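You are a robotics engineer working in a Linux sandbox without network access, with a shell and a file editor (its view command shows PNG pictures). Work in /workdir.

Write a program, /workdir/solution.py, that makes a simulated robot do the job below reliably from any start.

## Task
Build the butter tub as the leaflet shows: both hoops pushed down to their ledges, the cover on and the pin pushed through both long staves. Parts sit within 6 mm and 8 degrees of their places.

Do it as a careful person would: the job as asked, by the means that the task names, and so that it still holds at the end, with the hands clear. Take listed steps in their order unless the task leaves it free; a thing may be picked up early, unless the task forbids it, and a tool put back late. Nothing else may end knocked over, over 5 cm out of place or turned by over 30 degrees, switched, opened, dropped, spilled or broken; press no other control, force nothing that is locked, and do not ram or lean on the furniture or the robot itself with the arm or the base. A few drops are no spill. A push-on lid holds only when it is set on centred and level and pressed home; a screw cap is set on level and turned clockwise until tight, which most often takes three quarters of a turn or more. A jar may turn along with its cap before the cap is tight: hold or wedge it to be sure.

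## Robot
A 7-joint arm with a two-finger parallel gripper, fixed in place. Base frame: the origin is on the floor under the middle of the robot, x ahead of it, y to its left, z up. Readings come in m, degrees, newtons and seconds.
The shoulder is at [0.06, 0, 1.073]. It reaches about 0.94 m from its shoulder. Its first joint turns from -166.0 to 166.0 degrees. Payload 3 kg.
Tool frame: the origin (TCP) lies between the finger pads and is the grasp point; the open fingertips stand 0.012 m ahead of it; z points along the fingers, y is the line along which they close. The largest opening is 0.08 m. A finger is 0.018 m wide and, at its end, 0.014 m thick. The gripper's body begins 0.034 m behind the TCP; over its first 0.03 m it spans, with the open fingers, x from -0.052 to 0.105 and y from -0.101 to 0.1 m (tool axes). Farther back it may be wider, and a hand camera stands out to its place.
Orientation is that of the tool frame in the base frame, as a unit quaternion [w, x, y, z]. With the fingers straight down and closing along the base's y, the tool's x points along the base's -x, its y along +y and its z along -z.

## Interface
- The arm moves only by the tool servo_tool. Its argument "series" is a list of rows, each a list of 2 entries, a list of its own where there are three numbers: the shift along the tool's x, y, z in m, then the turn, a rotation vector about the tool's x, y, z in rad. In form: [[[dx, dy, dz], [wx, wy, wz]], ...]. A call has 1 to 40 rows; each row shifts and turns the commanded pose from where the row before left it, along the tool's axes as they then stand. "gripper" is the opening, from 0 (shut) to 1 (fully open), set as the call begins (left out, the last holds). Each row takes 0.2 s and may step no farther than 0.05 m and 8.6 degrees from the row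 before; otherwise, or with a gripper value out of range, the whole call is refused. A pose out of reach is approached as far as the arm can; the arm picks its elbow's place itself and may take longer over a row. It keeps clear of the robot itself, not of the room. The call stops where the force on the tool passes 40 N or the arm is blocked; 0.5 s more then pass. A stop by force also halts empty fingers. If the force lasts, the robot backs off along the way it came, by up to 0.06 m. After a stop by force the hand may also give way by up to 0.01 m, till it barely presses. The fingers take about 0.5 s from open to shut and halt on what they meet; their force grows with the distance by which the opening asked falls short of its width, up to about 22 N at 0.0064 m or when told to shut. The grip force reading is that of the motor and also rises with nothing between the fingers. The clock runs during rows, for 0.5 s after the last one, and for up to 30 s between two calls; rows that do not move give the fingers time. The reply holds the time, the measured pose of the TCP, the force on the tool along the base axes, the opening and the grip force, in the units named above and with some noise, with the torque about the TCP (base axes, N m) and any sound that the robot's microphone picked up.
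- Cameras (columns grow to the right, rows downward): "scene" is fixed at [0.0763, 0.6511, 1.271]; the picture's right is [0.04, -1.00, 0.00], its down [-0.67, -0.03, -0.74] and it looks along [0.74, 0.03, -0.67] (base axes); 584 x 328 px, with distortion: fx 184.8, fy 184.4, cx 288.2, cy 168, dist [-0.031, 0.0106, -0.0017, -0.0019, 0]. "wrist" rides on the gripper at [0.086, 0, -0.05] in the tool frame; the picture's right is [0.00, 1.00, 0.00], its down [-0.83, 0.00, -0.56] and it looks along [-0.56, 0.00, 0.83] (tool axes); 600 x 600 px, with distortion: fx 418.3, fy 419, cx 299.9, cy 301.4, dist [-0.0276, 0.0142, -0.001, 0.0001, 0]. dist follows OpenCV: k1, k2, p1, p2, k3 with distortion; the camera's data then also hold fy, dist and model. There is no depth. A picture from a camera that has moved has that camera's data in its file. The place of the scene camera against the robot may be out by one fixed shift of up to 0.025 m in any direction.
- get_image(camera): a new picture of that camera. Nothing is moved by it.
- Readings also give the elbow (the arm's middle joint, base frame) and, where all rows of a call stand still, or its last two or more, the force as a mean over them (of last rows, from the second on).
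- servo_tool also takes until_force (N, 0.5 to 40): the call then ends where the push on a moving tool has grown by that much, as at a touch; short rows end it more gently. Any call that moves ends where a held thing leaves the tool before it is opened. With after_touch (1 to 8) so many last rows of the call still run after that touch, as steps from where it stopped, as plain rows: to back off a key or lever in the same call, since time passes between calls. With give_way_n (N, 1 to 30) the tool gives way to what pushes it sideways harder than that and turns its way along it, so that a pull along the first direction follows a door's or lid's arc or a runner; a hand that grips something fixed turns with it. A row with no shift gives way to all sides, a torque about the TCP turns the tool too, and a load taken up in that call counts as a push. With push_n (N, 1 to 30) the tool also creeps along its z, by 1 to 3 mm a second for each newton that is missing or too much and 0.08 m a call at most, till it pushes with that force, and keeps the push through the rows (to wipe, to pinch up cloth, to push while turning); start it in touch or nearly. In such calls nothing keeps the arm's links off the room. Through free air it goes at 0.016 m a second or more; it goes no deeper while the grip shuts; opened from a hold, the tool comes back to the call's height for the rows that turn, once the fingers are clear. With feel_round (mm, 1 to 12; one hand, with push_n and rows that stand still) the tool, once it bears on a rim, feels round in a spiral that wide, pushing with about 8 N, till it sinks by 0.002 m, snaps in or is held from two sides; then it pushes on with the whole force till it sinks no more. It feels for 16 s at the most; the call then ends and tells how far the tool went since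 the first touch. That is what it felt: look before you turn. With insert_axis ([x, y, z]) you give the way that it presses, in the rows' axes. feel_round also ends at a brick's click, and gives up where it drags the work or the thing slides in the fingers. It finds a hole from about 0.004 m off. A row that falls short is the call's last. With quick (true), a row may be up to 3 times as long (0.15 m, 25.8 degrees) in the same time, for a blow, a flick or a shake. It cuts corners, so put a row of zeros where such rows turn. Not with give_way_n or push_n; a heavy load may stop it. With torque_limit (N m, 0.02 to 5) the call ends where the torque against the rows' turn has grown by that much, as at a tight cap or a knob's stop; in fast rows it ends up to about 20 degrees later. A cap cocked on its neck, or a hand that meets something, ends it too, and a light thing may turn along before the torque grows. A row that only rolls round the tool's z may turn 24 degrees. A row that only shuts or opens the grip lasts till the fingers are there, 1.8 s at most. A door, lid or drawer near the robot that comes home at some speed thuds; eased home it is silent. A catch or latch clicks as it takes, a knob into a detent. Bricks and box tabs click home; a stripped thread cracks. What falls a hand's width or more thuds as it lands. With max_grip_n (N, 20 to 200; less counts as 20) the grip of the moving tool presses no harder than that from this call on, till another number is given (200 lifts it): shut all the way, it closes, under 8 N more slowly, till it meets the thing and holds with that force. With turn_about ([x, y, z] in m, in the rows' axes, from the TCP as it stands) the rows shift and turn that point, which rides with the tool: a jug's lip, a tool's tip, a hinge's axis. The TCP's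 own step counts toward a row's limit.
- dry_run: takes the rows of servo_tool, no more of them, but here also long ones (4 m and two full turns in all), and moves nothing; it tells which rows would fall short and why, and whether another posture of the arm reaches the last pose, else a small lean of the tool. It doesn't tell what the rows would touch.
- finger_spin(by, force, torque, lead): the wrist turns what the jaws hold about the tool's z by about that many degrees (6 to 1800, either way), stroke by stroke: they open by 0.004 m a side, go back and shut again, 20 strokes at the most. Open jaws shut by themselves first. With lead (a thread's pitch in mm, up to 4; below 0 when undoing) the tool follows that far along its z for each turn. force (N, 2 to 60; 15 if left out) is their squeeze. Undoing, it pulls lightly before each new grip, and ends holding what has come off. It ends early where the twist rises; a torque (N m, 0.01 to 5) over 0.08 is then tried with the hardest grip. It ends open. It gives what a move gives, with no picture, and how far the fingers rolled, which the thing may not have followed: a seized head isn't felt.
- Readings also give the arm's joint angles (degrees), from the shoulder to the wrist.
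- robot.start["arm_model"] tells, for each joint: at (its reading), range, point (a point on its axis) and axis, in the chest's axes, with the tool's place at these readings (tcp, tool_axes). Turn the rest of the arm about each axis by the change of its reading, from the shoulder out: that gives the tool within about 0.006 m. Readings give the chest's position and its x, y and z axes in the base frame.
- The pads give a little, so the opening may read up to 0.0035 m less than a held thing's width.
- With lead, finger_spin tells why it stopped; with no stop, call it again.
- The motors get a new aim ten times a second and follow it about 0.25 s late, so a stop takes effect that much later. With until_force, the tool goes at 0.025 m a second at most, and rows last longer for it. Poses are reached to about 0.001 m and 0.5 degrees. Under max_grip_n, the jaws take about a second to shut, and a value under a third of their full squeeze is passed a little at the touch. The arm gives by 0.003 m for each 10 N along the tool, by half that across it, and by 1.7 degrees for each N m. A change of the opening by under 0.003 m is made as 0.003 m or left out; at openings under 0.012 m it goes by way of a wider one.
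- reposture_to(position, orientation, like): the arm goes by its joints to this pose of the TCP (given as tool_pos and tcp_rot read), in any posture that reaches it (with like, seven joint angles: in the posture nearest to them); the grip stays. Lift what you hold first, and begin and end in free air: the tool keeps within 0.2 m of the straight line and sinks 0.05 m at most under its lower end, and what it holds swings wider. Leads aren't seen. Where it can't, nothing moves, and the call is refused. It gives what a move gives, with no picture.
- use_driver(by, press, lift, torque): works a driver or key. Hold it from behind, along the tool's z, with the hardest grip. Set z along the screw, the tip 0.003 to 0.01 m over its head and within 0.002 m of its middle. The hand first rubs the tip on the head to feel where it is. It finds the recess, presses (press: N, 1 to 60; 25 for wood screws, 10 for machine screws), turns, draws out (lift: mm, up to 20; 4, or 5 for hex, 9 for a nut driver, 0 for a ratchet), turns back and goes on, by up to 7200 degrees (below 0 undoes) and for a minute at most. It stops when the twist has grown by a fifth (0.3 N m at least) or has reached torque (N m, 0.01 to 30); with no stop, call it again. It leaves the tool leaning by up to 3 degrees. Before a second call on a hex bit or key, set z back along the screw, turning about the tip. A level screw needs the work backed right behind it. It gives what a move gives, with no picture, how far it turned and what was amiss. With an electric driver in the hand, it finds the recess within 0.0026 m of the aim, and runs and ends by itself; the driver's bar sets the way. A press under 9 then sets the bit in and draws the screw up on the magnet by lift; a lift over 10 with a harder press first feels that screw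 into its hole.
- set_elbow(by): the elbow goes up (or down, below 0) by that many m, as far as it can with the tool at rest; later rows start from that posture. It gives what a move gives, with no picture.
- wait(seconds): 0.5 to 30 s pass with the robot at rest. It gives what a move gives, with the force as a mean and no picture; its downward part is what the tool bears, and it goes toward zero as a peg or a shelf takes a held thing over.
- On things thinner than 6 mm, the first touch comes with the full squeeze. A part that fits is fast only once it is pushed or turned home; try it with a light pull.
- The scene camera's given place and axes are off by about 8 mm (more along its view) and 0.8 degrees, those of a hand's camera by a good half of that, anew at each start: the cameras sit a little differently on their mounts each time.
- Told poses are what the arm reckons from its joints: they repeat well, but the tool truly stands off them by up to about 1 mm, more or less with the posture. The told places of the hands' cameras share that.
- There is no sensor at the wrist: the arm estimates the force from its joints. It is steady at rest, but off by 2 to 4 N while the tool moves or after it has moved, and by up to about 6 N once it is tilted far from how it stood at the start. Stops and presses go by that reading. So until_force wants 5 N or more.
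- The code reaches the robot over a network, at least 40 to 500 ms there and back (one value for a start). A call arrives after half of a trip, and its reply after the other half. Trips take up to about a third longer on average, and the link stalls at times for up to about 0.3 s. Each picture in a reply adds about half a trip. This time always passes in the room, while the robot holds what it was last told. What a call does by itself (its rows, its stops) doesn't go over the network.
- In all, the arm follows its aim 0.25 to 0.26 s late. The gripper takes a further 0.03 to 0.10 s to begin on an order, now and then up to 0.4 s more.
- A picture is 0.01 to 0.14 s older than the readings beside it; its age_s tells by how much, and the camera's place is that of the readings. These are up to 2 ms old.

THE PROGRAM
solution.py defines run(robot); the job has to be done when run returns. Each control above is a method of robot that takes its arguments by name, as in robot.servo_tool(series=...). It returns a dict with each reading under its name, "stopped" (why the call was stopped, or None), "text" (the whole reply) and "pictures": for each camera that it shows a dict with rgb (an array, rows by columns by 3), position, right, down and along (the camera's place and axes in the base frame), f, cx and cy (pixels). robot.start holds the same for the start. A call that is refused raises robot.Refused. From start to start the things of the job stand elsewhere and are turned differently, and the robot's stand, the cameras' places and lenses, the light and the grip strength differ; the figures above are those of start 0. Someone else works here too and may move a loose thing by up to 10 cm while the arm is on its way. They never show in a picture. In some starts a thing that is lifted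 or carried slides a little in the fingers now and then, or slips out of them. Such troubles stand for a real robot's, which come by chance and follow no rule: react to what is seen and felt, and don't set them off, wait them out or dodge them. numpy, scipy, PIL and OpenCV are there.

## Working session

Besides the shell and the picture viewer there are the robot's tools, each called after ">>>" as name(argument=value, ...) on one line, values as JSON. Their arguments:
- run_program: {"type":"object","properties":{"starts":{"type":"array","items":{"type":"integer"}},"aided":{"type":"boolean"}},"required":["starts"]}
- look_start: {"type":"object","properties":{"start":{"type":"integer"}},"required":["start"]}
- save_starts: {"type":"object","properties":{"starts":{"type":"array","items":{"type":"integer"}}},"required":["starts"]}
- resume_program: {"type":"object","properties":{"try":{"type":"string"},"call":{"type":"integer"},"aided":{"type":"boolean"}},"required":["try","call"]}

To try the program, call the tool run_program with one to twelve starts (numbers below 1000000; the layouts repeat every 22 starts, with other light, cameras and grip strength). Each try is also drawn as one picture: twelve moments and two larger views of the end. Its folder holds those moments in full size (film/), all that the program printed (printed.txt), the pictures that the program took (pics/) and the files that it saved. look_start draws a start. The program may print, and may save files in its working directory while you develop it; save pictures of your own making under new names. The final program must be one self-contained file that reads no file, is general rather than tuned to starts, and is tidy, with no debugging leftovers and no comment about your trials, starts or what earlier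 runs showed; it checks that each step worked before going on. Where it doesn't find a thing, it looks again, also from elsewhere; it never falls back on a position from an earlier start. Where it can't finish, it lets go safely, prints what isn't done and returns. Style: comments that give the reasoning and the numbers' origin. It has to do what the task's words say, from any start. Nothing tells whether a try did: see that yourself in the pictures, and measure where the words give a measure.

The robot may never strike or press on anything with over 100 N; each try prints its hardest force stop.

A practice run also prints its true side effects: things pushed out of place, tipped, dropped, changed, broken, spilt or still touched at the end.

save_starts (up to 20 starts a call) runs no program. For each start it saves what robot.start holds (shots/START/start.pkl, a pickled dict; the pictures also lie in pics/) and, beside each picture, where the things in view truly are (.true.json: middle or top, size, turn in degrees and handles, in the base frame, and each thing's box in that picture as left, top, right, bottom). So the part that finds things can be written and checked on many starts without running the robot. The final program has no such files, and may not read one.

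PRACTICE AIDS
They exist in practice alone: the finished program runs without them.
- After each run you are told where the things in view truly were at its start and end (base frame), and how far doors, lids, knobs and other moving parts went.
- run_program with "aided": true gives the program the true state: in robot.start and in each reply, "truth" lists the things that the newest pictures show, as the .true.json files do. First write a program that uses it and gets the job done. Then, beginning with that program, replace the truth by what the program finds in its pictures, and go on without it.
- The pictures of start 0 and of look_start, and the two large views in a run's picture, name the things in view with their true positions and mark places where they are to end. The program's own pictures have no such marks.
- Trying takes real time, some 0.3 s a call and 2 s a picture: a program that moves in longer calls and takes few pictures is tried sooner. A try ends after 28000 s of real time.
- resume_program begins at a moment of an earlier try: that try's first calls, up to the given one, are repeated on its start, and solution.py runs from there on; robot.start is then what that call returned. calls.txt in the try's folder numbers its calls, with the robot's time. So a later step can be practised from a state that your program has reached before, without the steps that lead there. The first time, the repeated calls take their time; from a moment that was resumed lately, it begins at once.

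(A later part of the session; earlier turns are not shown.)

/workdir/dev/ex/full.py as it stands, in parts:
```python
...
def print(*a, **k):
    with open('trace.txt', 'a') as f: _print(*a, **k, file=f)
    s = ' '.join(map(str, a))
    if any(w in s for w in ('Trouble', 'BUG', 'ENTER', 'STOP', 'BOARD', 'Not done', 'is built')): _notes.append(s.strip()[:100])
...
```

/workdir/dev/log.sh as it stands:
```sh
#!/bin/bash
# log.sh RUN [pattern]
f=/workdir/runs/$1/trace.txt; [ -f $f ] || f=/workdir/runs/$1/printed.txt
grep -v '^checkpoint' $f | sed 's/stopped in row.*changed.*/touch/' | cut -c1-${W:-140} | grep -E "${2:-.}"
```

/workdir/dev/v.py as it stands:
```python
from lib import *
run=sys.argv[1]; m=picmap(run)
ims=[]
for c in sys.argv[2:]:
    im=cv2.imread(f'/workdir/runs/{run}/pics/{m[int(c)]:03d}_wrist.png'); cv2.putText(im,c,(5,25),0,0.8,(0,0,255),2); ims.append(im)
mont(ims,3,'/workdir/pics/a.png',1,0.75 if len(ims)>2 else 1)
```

View /workdir/pics/a.png

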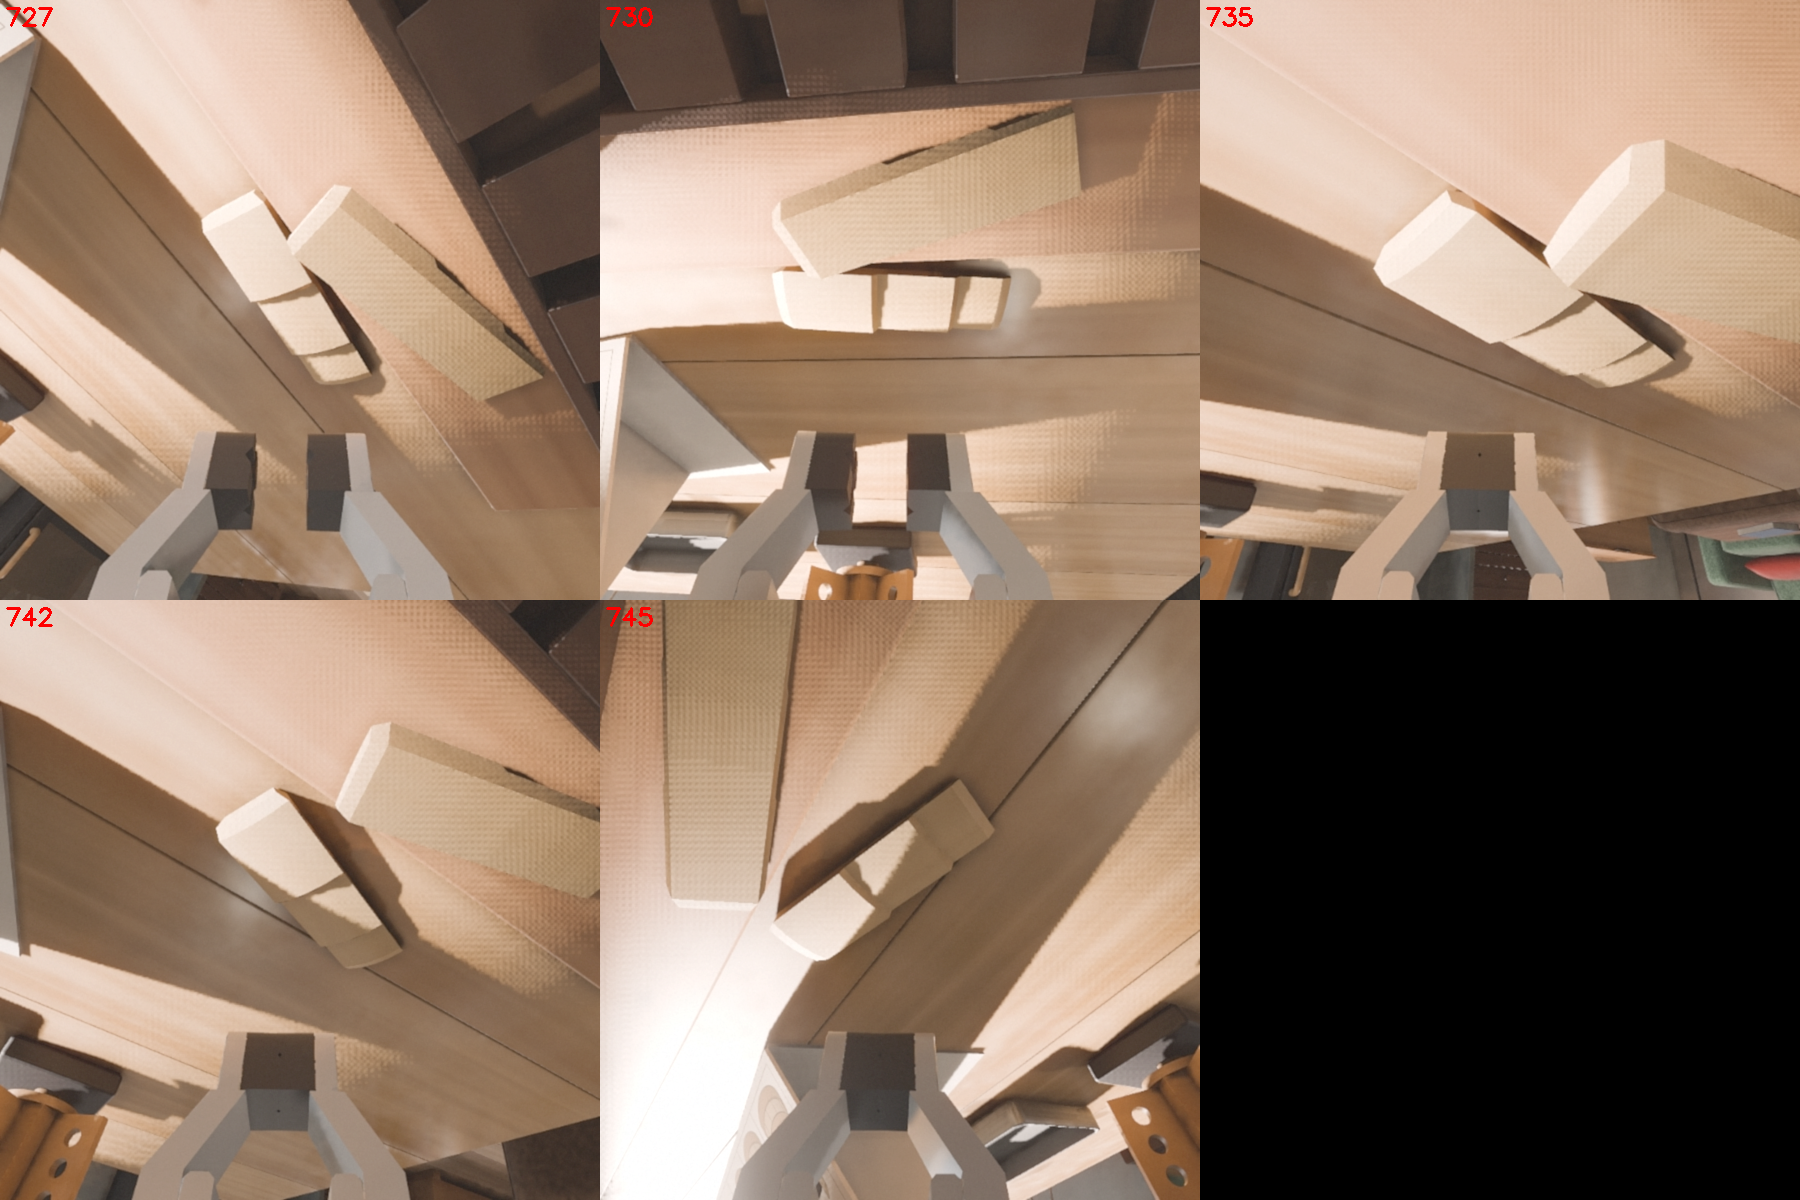

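```bash
cd /workdir/dev; W=170 ./log.sh 041_start230 | sed -n '/MOVE cover/,$p' | head -90; echo; W=170 ./log.sh 041_start230 | grep -B12 -A10 "708 .*STOP"
```

```text
[1060 t1492 c126] MOVE cover (322,20,15) up [-0.  0.  1.] -> cover (-0,-1,138) c0.1
   update cover True s0.82 2 [ 0.3  1.1 -0.2] [-0.4  0.2  0.1]
  take w16 at [ 0.  0. 32.] way [ 0.  0. -1.] down -1.00 
   glance [-0.   0.   0.1]
   held s0.57   [1078 t1514 c126] in hand gap 15.6 True [0.6 0.  0.3] [ 0.3 -0.3 -0.1]
   held s0.46   [1084 t1524 c127] in hand gap 15.6 True [-0.3 -0.8  0.1] [-0.3 -0.2 -0.3]
   tub True s0.63 [0. 0. 0.] [-0. -0. -0.]
   held s0.53   [1087 t1528 c128] in hand gap 15.6 True [ 0.2 -0.  -0.2] [ 0.2 -0.   0.3]
   tub True s0.64 [0.2 0.2 0. ] [-0. -0. -0.]
   held s0.52   [1090 t1532 c128] in hand gap 15.6 True [-0.1 -0.3  0.2] [ 0.   0.1 -0. ]
   tub True s0.57 [-0.2 -0.2 -0. ] [ 0. -0. -0.]
   held s0.64   [1093 t1536 c129] in hand gap 15.6 True [ 0.1  0.3 -0.3] [-0.1  0.3 -0. ]
   tub True s0.45 [-0.3  0.2  0. ] [ 0. -0. -0.]
   feel short 7.3 F [ 2.6 -0.6  3.2] touch
   held s0.89   [1096 t1540 c129] in hand gap 15.6 True [ 3.8 -0.2 16.5] [ -0.6 -29.9  -0.1]
   tub True s0.24 [-0.   0.2  0. ] [-0. -0. -0.]
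   feel short 1.8 F [ 3.6 -2.3  0. ] None
  [1097 t1546 c129] ENTER FAILED
[1097 t1546 c129] Trouble: held as it is, the cover cannot be put there
   held s0.00   [1102 t1553 c130] in hand gap 15.6 False [0. 0. 0.] [0. 0. 0.]
[1102 t1553 c130] Trouble: held as it is, the cover cannot be put there
   held s0.60   [1104 t1554 c131] in hand gap 15.6 True [29.3 -0.5 12.4] [   0.2 -100.4   -1.4]
[1104 t1554 c131] Trouble: held as it is, the cover cannot be put there
  [1106 t1561 c131] STOP servo_tool [ 4.1 -0.9  2. ] stopped in row 20: the held thing left the tool; the commanded pose is now the measured one
   feel short 88.5 F [ 4.1 -0.9  2. ] stopped in row 20: the held thing left the tool; t
   update pin True s0.84 6 [-0.5 -1.  -1. ] [ 0.1 -0.2 -1.3]
[1130 t1588 c134] SEARCH 7 missing {} strays 0 UNSEEN [('wrapped cheese', [679.0, -154.0, 10.0], 0), ('pasta box', [699.0, -59.0, 20.0], 0)] UNTRUE []
   tub True s0.51 [-0.1 -0.4 -0. ] [ 0.  -0.   0.1]
   tub True s0.59 [ 0.  0. -0.] [ 0. -0. -0.]
  TUB doubt [] 0:0.62(-2.5,0.2) 1:0.69(-1.6,-0.1) 2:0.75(-1.5,-0.0) 3:0.62(-1.8,-0.0) 4:0.56(-1.9,-0.3) 5:0.68(-2.1,-0.2) 6:0.81(-2.0,0.0) 7:0.59(-1.9,-0.1) 8:0.57(-2.0,-
[1139 t1600 c134] MOVE cover (334,-118,15) up [0. 0. 1.] -> cover (-1,-1,138) c0.1
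   update cover True s0.80 2 [-0.  -0.2 -0.1] [-0.   0.3 -0.1]
  take w16 at [ 0.  0. 32.] way [ 0.  0. -1.] down -1.00 
   glance [-0.1 -0.1  0.1]
   held s0.55   [1159 t1622 c135] in hand gap 15.6 True [0.7 0.9 0.5] [ 0.  -0.2 -0.1]
   held s0.50   [1164 t1630 c136] in hand gap 15.6 True [-0.6 -1.1  0.3] [-0.1 -0.2 -0.1]
   tub True s0.57 [0.2 0.  0. ] [-0. -0. -0.]
   held s0.49   [1167 t1634 c137] in hand gap 15.6 True [-0.2  0.2 -0.3] [-0.   0.  -0.1]
   tub True s0.43 [0.1 0.2 0. ] [-0. -0. -0.]
   held s0.51   [1170 t1638 c138] in hand gap 15.6 True [-0.  -0.2  0.1] [ 0.1  0.2 -0. ]
   tub True s0.45 [-0.2 -0.2 -0. ] [-0. -0. -0.]
   held s0.56   [1173 t1643 c138] in hand gap 15.6 True [-0.3 -0.  -0.4] [-0.   0.3  0.1]
   tub True s0.36 [-0.4  0.2  0. ] [-0. -0.  0.]
   feel short 7.4 F [ 3.7 -0.8  0.8] touch
   held s0.51   [1176 t1647 c139] in hand gap 15.6 True [ 1.5 -0.8 -2.1] [-3.1 -4.6  0.9]
   tub True s0.31 [0.2 0.2 0. ] [ 0. -0. -0.]
  [1177 t1653 c139] ENTER FAILED
   held s0.50   [1180 t1655 c139] in hand gap 15.6 True [-0.6  0.6  3. ] [ 2.7  3.1 -1. ]
   held s0.50   [1183 t1657 c140] in hand gap 15.6 True [0.1 0.1 0.1] [-0.1 -0.   0.1]
   tub True s0.55 [ 0.2 -0.1 -0. ] [-0. -0. -0.]
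   held s0.49   [1186 t1661 c141] in hand gap 15.6 True [-0.6 -0.  -0.7] [ 0.2  1.6 -0.3]
   tub True s0.43 [-0.1  0.1  0. ] [-0. -0. -0.]
   feel short 1.5 F [ 3.3 -1.2 -0.4] None
   held s0.49   [1189 t1665 c141] in hand gap 15.6 True [0.1 0.1 0.4] [ 0.1 -0.5 -0.3]
   tub True s0.44 [-0.1 -0.   0. ] [-0. -0. -0.]
   held s0.56   [1192 t1670 c142] in hand gap 15.6 True [-0.  -0.2 -0.4] [0.1 0.4 0.4]
   tub True s0.48 [ 0.1 -0.2 -0. ] [ 0. -0.  0.]
   feel short 7.8 F [ 2.7 -0.2  2.6] touch
   held s0.47   [1195 t1674 c142] in hand gap 15.6 True [ 0.3  0.1 -0.3] [-0.8 -1.1  0.4]
   tub True s0.39 [-0.   0.3  0. ] [ 0. -0. -0.]
   tub True s0.50 [-0.2 -0.2  0. ] [ 0.  -0.   0.2]
   tub True s0.58 [ 0. -0.  0.] [ 0. -0.  0.]
  TUB doubt [] 0:0.73(-2.4,0.3) 1:0.69(-1.6,-0.1) 2:0.75(-1.5,-0.0) 3:0.62(-1.8,-0.0) 4:0.56(-1.9,-0.3) 5:0.59(-1.7,-0.4) 6:0.81(-2.0,0.0) 7:0.59(-1.9,-0.1) 8:0.57(-2.0,-
   update cover True s0.65 3 [-0.2  0.1  0. ] [ 0.5  0.9 -0.6]
   tub True s0.56 [-0.1 -0.   0. ] [ 0.  -0.  -0.1]
   tub True s0.57 [-0.  0.  0.] [ 0.  0. -0.]
  TUB doubt [] 0:0.79(-2.5,0.2) 1:0.69(-1.6,-0.1) 2:0.75(-1.5,-0.0) 3:0.62(-1.8,-0.0) 4:0.56(-1.9,-0.3) 5:0.67(-1.4,-0.3) 6:0.81(-2.0,0.0) 7:0.59(-1.9,-0.1) 8:0.57(-2.0,-
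[1215 t1699 c144] MOVE pin (143,-145,8) up [-1.   -0.02  0.04] -> pin (3,-1,163) c0.4
   update pin True s0.98 2 [ 0.2 -0.   0.5] [-0.   0.1 -1. ]
  take w20 at [ -7.   0. 165.] way [ 0.79  0.   -0.62] down -0.81 
   glance [-0.2  0.3  0.1]
   held s0.80   [1236 t1727 c145] in hand gap 18.6 True [1.6 1.  0. ] [ 0.6 -0.4 -0. ]
   held s0.80   [1239 t1729 c145] in hand gap 18.6 True [-1.8  0.2 -0.5] [-0.   0.7 -0. ]
   tub True s0.50 [0.5 0.3 0. ] [-0. -0.  0.]
   held s0.79   [1242 t1732 c145] in hand gap 18.6 True [-0.1  0.   0.4] [ 0.1 -0.1 -0. ]
   tub True s0.49 [-0.5 -0.1  0. ] [-0. -0.  0.]
   held s0.80   [1245 t1735 c145] in hand gap 18.6 True [-0.  -0.   0.2] [-0.   0.1 -0. ]
   tub True s0.57 [0. 0. 0.] [-0. -0.  0.]
   held s0.81   [1248 t1739 c145] in hand gap 18.6 True [ 0.4 -0.2  0.2] [-0.1 -0.2  0. ]
   tub True s0.54 [ 0. -0.  0.] [-0. -0.  0.]
   tub True s0.54 [-0.3  0.1  0. ] [-0. -0.  0.]
   tub True s0.58 [ 0.3 -0.2 -0. ] [ 0. -0. -0.]
   feel short 1.6 F [ 5.2 -1.8  1.6] None
   tub True s0.58 [-0.1  0.1  0. ] [ 0.  0. -0.]
   tub True s0.51 [ 0.2 -0.1  0. ] [-0.  0. -0.]
   tub True s0.50 [-0.2 -0.1 -0. ] [-0. -0.  0.]
   tub True s0.50 [ 0.  0. -0.] [-0. -0. -0.]
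  TUB doubt [] 0:0.75(-2.3,0.3) 1:0.69(-1.6,-0.1) 2:0.75(-1.5,-0.0) 3:0.62(-1.8,-0.0) 4:0.56(-1.9,-0.3) 5:0.53(-1.7,-0.3) 6:0.81(-2.0,0.0) 7:0.59(-1.9,-0.1) 8:0.57(-2.0,-
   update cover True s0.59 3 [-0.  -0.1 -0.1] [ 0.  -0.1 -0.2]
   update pin True s0.74 3 [ 1.4 -0.1 -0.9] [-0.  -0.  -0.4]

   feel short 1.7 F [ 1.4 -2.3 10.3] None
   update short stave True s0.88 2 [ -0.1  -3.5 -16.5] [-0.5  0.  -0.1]
[683 t944 c99] MOVE short stave (-171,-55,7) up [ 1.  0. -0.] -> slide 0 (-154,-72,7) cinf
   update short stave True s0.88 2 [-0.  0. -0.] [0. 0. 0.]
   glance [ 0.1  0.2 -0.3]
   feel short 7.6 F [ 2.3 -0.2  2.4] touch
   feel short 2.9 F [ 1.3  1.7 10.7] None
   update short stave True s0.90 2 [ 0.1 -4.  -4.2] [-0.1  0.1 -0. ]
[700 t969 c101] MOVE short stave (-158,-68,7) up [ 1. -0.  0.] -> None (290,-150,7) c4.2
   update short stave True s0.90 2 [-0. -0.  0.] [-0.  0.  0.]
  take w38 at [ 14.   0. 108.] way [-1.  0. -0.] down -1.00 shallow
   glance [ 0.   0.1 -0.2]
  [708 t982 c102] STOP servo_tool [ 0.2 -1.9 10.1] stopped in row 1: the force on the tool passed its limit at 40 N (the readings are from after the stop); the commanded 
   held s0.00   [712 t986 c103] in hand gap 39.1 False [0. 0. 0.] [0. 0. 0.]
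   update short stave True s0.91 6 [-0.1 -1.2  0.1] [-1.1 -0.1 -0. ]
[741 t1026 c104] SEARCH 7 missing {} strays 0 UNSEEN [] UNTRUE []
[741 t1026 c104] Trouble: the short stave was not to be seen in the fingers
[741 t1026 c106] MOVE short stave (-158,-68,7) up [ 1. -0.  0.] -> None (290,-150,7) c5.6
   update short stave True s0.93 2 [ 0.2 -0.1  0. ] [ 0.  -0.  -0.1]
  take w38 at [ 14.   0. 108.] way [-1.  0. -0.] down -1.00 shallow
   glance [ 0.   0.2 -0.3]
   held s0.77   [760 t1052 c107] in hand gap 36.9 True [ 0.5 -0.  -0.5] [ 0.1  0.2 -0.3]
   held s0.66   [766 t1061 c108] in hand gap 36.9 True [ 0.4 -1.1  0. ] [-0.2 -0.1  0. ]
```

```bash
cd /workdir/dev; W=170 ./log.sh 041_start0 | sed -n 1,40p; W=170 ./log.sh 041_start201 | grep -B8 -A12 "cover was not"; sed -n 314,323p src/80_grasps.py;  sed -n 1,22p src/82_places.py
```

```text
CAL [-1.   1.1  3.3] [-0.2   0.19  0.18] [-0.   -0.01 -0.1   0.01 -0.11 -0.02 -0.  ] [0.5941 0.2533 0.7302] s0.64 0.58
CAL [-0.9  0.5  3.5] [-0.25  0.13  0.1 ] [-0.   -0.02 -0.02  0.01 -0.04 -0.01 -0.  ] [0.5939 0.2543 0.7299] s0.65 0.55
[93 t125 c36] SEARCH 27 missing {} strays 1 UNSEEN [('address label', [710.0, 81.0, 65.0], 0), ('pasta box', [700.0, -59.0, 20.0], 0), ('wrapped cheese', [679.0, -154.0, 
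[93 t125 c38] MOVE short stave (-110,-23,63) up [ 0. -0.  1.] -> None (-375,5,62) c1.4
   update short stave True s0.63 2 [ 0.  -0.  -0.2] [-0.  -0.3  0. ]
  take w11 at [ 6.  0. 96.] way [ 0.  0. -1.] down -1.00 
   glance [-0.  0.  0.]
   held s0.57   [110 t179 c38] in hand gap 10.4 True [-0.2  0.  -0.4] [-0.7  0.3 -0.4]
   held s0.68   [114 t186 c39] in hand gap 10.4 True [0.4 0.2 0. ] [ 0.3  0.2 -0.1]
[117 t195 c40] MOVE short stave (6,-164,16) up [ 0.81 -0.59  0.  ] -> slide -10 (226,-164,7) cinf
   update short stave True s0.59 2 [ 0.4  0.3 -0.2] [-0.  -0.2 -0.2]
   glance [ 0.1 -0.  -0.4]
   feel short 11.8 F [-2.8 -0.4  1.6] touch
  [131 t219 c40] STOP servo_tool [-2.   0.7  1.8] stopped in row 15: the force on the tool passed its limit at 40 N (the readings are from after the stop); the commanded 
   update short stave False s0.59 2 [0. 0. 0.] [0. 0. 0.]
   update short stave False s0.59 6 [0. 0. 0.] [0. 0. 0.]
   update short stave True s0.78 6 [ 1.9  2.8 -5.5] [ 1.  -1.5 -0. ]
   update short stave True s0.63 5 [-0.8  2.2 -9.3] [ 0.8  1.4 -7.8]
[163 t260 c43] SEARCH 7 missing {} strays 0 UNSEEN [] UNTRUE []
[163 t260 c43] Trouble: the short stave was not where it had been seen
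[163 t260 c44] MOVE short stave (2,-157,11) up [0.97 0.23 0.01] -> None (-210,5,63) c3.4
   update short stave True s0.81 2 [ 0.   0.1 -0. ] [ 0.  -0.1 -0.2]
  take w40 at [18.  1. 95.] way [-0.69 -0.07 -0.72] down -0.69 shallow
   glance [0.1 0.1 0.2]
   feel short 0.9 F [-2.5  1.5  0.1] touch
  [179 t289 c45] STOP servo_tool [-1.1  0.8 -1.2] stopped in row 4: the held thing left the tool; the commanded pose is now the measured one
   feel short 1.0 F [-1.1  0.8 -1.2] stopped in row 4: the held thing left the tool; th
   update short stave True s0.75 6 [2.7 0.  0. ] [-0.9 -3.4 -6.5]
   update short stave True s0.58 6 [-0.6  0.5  0.1] [1.  0.3 7.4]
[206 t331 c47] SEARCH 7 missing {} strays 0 UNSEEN [] UNTRUE []
[206 t331 c47] Trouble: the short stave slipped out of the fingers
[206 t331 c48] MOVE short stave (26,-118,26) up [0.8  0.57 0.19] -> None (-375,-135,62) c3.1
   update short stave True s0.80 2 [0.4 0.1 0.1] [ 0.  -0.  -0.4]
  take w39 at [12.  1. 68.] way [-0.92 -0.2  -0.34] down -0.91 
   glance [-0.1  0.1 -0.1]
   held s0.80   [223 t361 c48] in hand gap 38.0 True [ 0.3  0.  -1.2] [-0.6 -0.4 -1.5]
   held s0.62   [229 t371 c49] in hand gap 38.0 True [0.1 0.1 0.8] [ 0.3 -0.1 -0.2]
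   feel short 1.5 F [ 0.8 -1.6  1.2] touch
[232 t380 c52] MOVE short stave (-72,-98,7) up [-1.    0.06 -0.07] -> slide 55 (148,-98,6) cinf
   update short stave True s0.66 2 [0.2 0.1 0.3] [-0.1 -0.2  0.3]
[925 t1492 c100] MOVE cover (405,72,16) up [-0.  0.  1.] -> slide 0 (378,45,16) cinf
   update cover True s0.79 2 [-0.1  0.1 -0.2] [-0.4 -0.2  0.2]
   glance [-0.1 -0.1  0.2]
   feel short 7.6 F [ 0.6 -1.   1.9] touch
   feel short 1.9 F [ 1.2 -0.3  6.8] None
   update cover False s0.79 2 [0. 0. 0.] [0. 0. 0.]
   update cover False s0.79 6 [0. 0. 0.] [0. 0. 0.]
[971 t1559 c103] SEARCH 7 missing {} strays 0 UNSEEN [('pasta box', [701.0, -61.0, 20.0], 0), ('label feeder', [711.0, 104.0, 27.0], 0)] UNTRUE []
[971 t1559 c103] Trouble: the cover was not where it had been seen
[971 t1559 c104] MOVE cover (390,57,15) up [0. 0. 1.] -> None (190,-150,16) c2.9
   update cover True s0.76 2 [0.1 0.2 0.3] [-0.3  0.2  0.1]
  take w16 at [30.  0. 34.] way [-0.5   0.   -0.87] down -0.87 
   glance [-0.1 -0.   0.1]
   held s0.65   [988 t1584 c105] in hand gap 15.6 True [ 0.1 -0.5 -0. ] [ 0.   0.1 -0.2]
   held s0.55   [994 t1594 c105] in hand gap 15.6 True [-0.1  0.9 -0.1] [ 0.1 -0.1  0.3]
   feel short 3.3 F [-0.4 -0.8  0.2] touch
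[997 t1604 c106] MOVE cover (190,-151,15) up [-0.  0.  1.] -> cover (0,0,138) c0.1
   update cover True s0.84 2 [ 0.1  0.6 -0.1] [-0.1 -0.1 -0.4]
  take w16 at [ 0.  0. 32.] way [ 0.  0. -1.] down -1.00 
   glance [-0.1 -0.1  0. ]
   held s0.75   [1015 t1631 c106] in hand gap 15.6 True [-0.4  0.8  0.5] [ 0.1 -0.   0.1]
    grasps = grasps[used.astype(int)]
    grasps.family = np.arange(len(grasps))
    for hold, index in zip(found, indices):
        hold.index = index
        hold.cost += grasps.cost[index]
        # A grasp like one that has failed is put back; after two failures it is left out.
        likeness = sum(np.exp(-np.dot(apart(part.T @ failed, hold.T @ hold.grasp), (1 / 0.02, 1 / (40 * DEG))))
                       for failed in part.failed)
        hold.cost += 1.5 * likeness if likeness < 1.6 else np.inf
    return [hold for hold in found if hold.cost < np.inf], grasps
# ------------------------------------------------------------------ places, and sliding what cannot be gripped

BOARD_AREA = np.array([(-430, -215), (430, 115)]) * MM
TABLE_AREA = np.array([(-570, -232), (560, 260)]) * MM      # what there is of the table round the board
SHORT_TOP, LONG_TOP = GROOVE_FLOOR + SHORT.height, GROOVE_FLOOR + LONG.height
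# Heights over the board: the hoops' lower rims on their ledges, the cover's plug within the staves.
HOME = {LIGHT_HOOP: 0.059, DARK_HOOP: 0.102, COVER: SHORT_TOP - 8 * MM}


def within(points, area, margin=0.0):
    return ((points[..., :2] > area[0] + margin) & (points[..., :2] < area[1] - margin)).all(-1)


def groove_place(scene, k, out=0.0, aside=0.0, along=0.0):
    """The k-th of ten places round the tub, leaning by so many degrees and shifted along the groove.

    The stave comes from outside, where its bevels have room, but steeply: then it wedges
    its neighbours aside, whereas a level push would slide the tub.
    """
    turn = k * 36 * DEG
    local = pose(rot(2, turn + along / GROOVE_RADIUS)) @ pose(p=(GROOVE_RADIUS, 0, GROOVE_FLOOR))
    local = local @ nudged(np.eye(4), np.array([7, 0, 12]) * MM, np.array([0, 0, 0, -aside, out, 0]) * DEG)
```

```bash
cd /workdir/dev; python v.py 041_start230 1093 1096 1102 1104 1176 1195; grep -E "^\[(1093|1096|1102|1104|1173|1176|1192|1195)," /workdir/runs/041_start230/truth.txt | python -c "
import sys,json
for l in sys.stdin:
    n,T=json.loads(l); print(n,[(x['name'],x['centre'],x['tilt']) for x in T if 'cover' in x['name'] or 'long' in x['name'] or 'bottom' in x['name']])"; sed -n 135,150p src/20_parts.py
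```

```text
1093 [('long stave', [0.567, 0.352, 0.825], 1), ('long stave', [0.48, 0.44, 0.825], 0), ('tub cover', [0.523, 0.397, 0.882], 0), ('tub bottom', [0.524, 0.396, 0.744], 0)]
1096 [('long stave', [0.567, 0.353, 0.825], 1), ('long stave', [0.48, 0.44, 0.825], 0), ('tub cover', [0.523, 0.397, 0.869], 0), ('tub bottom', [0.524, 0.396, 0.744], 0)]
1102 [('long stave', [0.567, 0.353, 0.825], 1), ('long stave', [0.481, 0.44, 0.825], 0), ('tub cover', [0.653, 0.264, 0.778], 29), ('tub bottom', [0.524, 0.396, 0.744], 0)]
1104 [('long stave', [0.567, 0.353, 0.825], 1), ('long stave', [0.481, 0.44, 0.825], 0), ('tub cover', [0.653, 0.264, 0.778], 29), ('tub bottom', [0.524, 0.396, 0.744], 0)]
1173 [('long stave', [0.567, 0.353, 0.825], 1), ('long stave', [0.48, 0.44, 0.825], 0), ('tub cover', [0.522, 0.397, 0.882], 0), ('tub bottom', [0.524, 0.396, 0.744], 0)]
1176 [('long stave', [0.567, 0.353, 0.825], 1), ('long stave', [0.48, 0.44, 0.825], 0), ('tub cover', [0.523, 0.397, 0.869], 0), ('tub bottom', [0.524, 0.396, 0.744], 0)]
1192 [('long stave', [0.567, 0.353, 0.825], 1), ('long stave', [0.48, 0.44, 0.825], 0), ('tub cover', [0.523, 0.398, 0.882], 0), ('tub bottom', [0.524, 0.396, 0.744], 0)]
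1195 [('long stave', [0.567, 0.353, 0.825], 1), ('long stave', [0.48, 0.44, 0.825], 0), ('tub cover', [0.523, 0.397, 0.869], 0), ('tub bottom', [0.524, 0.396, 0.744], 0)]
def cover_shape():
    """Origin: middle of the plug's underside. x runs along the handle, from flat to flat."""
    first = np.arccos(53.5 / 63)
    angles = np.linspace(first, np.pi - first, 11)
    rim = 63 * level_dir(np.r_[angles, angles + np.pi])[:, :2]
    handle = rectangle((-39.9, 39.9), (-7.9, 7.9))
    edges = [loft([at_height(rim, 8.4), at_height(rim, 17)]),
             loft([at_height(handle, 17), at_height(handle, 31.6)], caps=False)]
    grip = box((-40, 40), (-8, 8), (17, 32))
    boxes = [grip, box((-53.5, 53.5), (-40, 40), (0, 17)), box((-42, 42), (-54, 54), (0, 17)),
             box((-25, 25), (-62, 62), (8, 17))]
    core = [grown(grip, -MM), box((-52, 52), (-33, 33), (9, 16.5)), box((-33, 33), (-52, 52), (9, 16.5))]
    return Shape("cover", edges, boxes, core, step=0.008)


def pin_shape():
```

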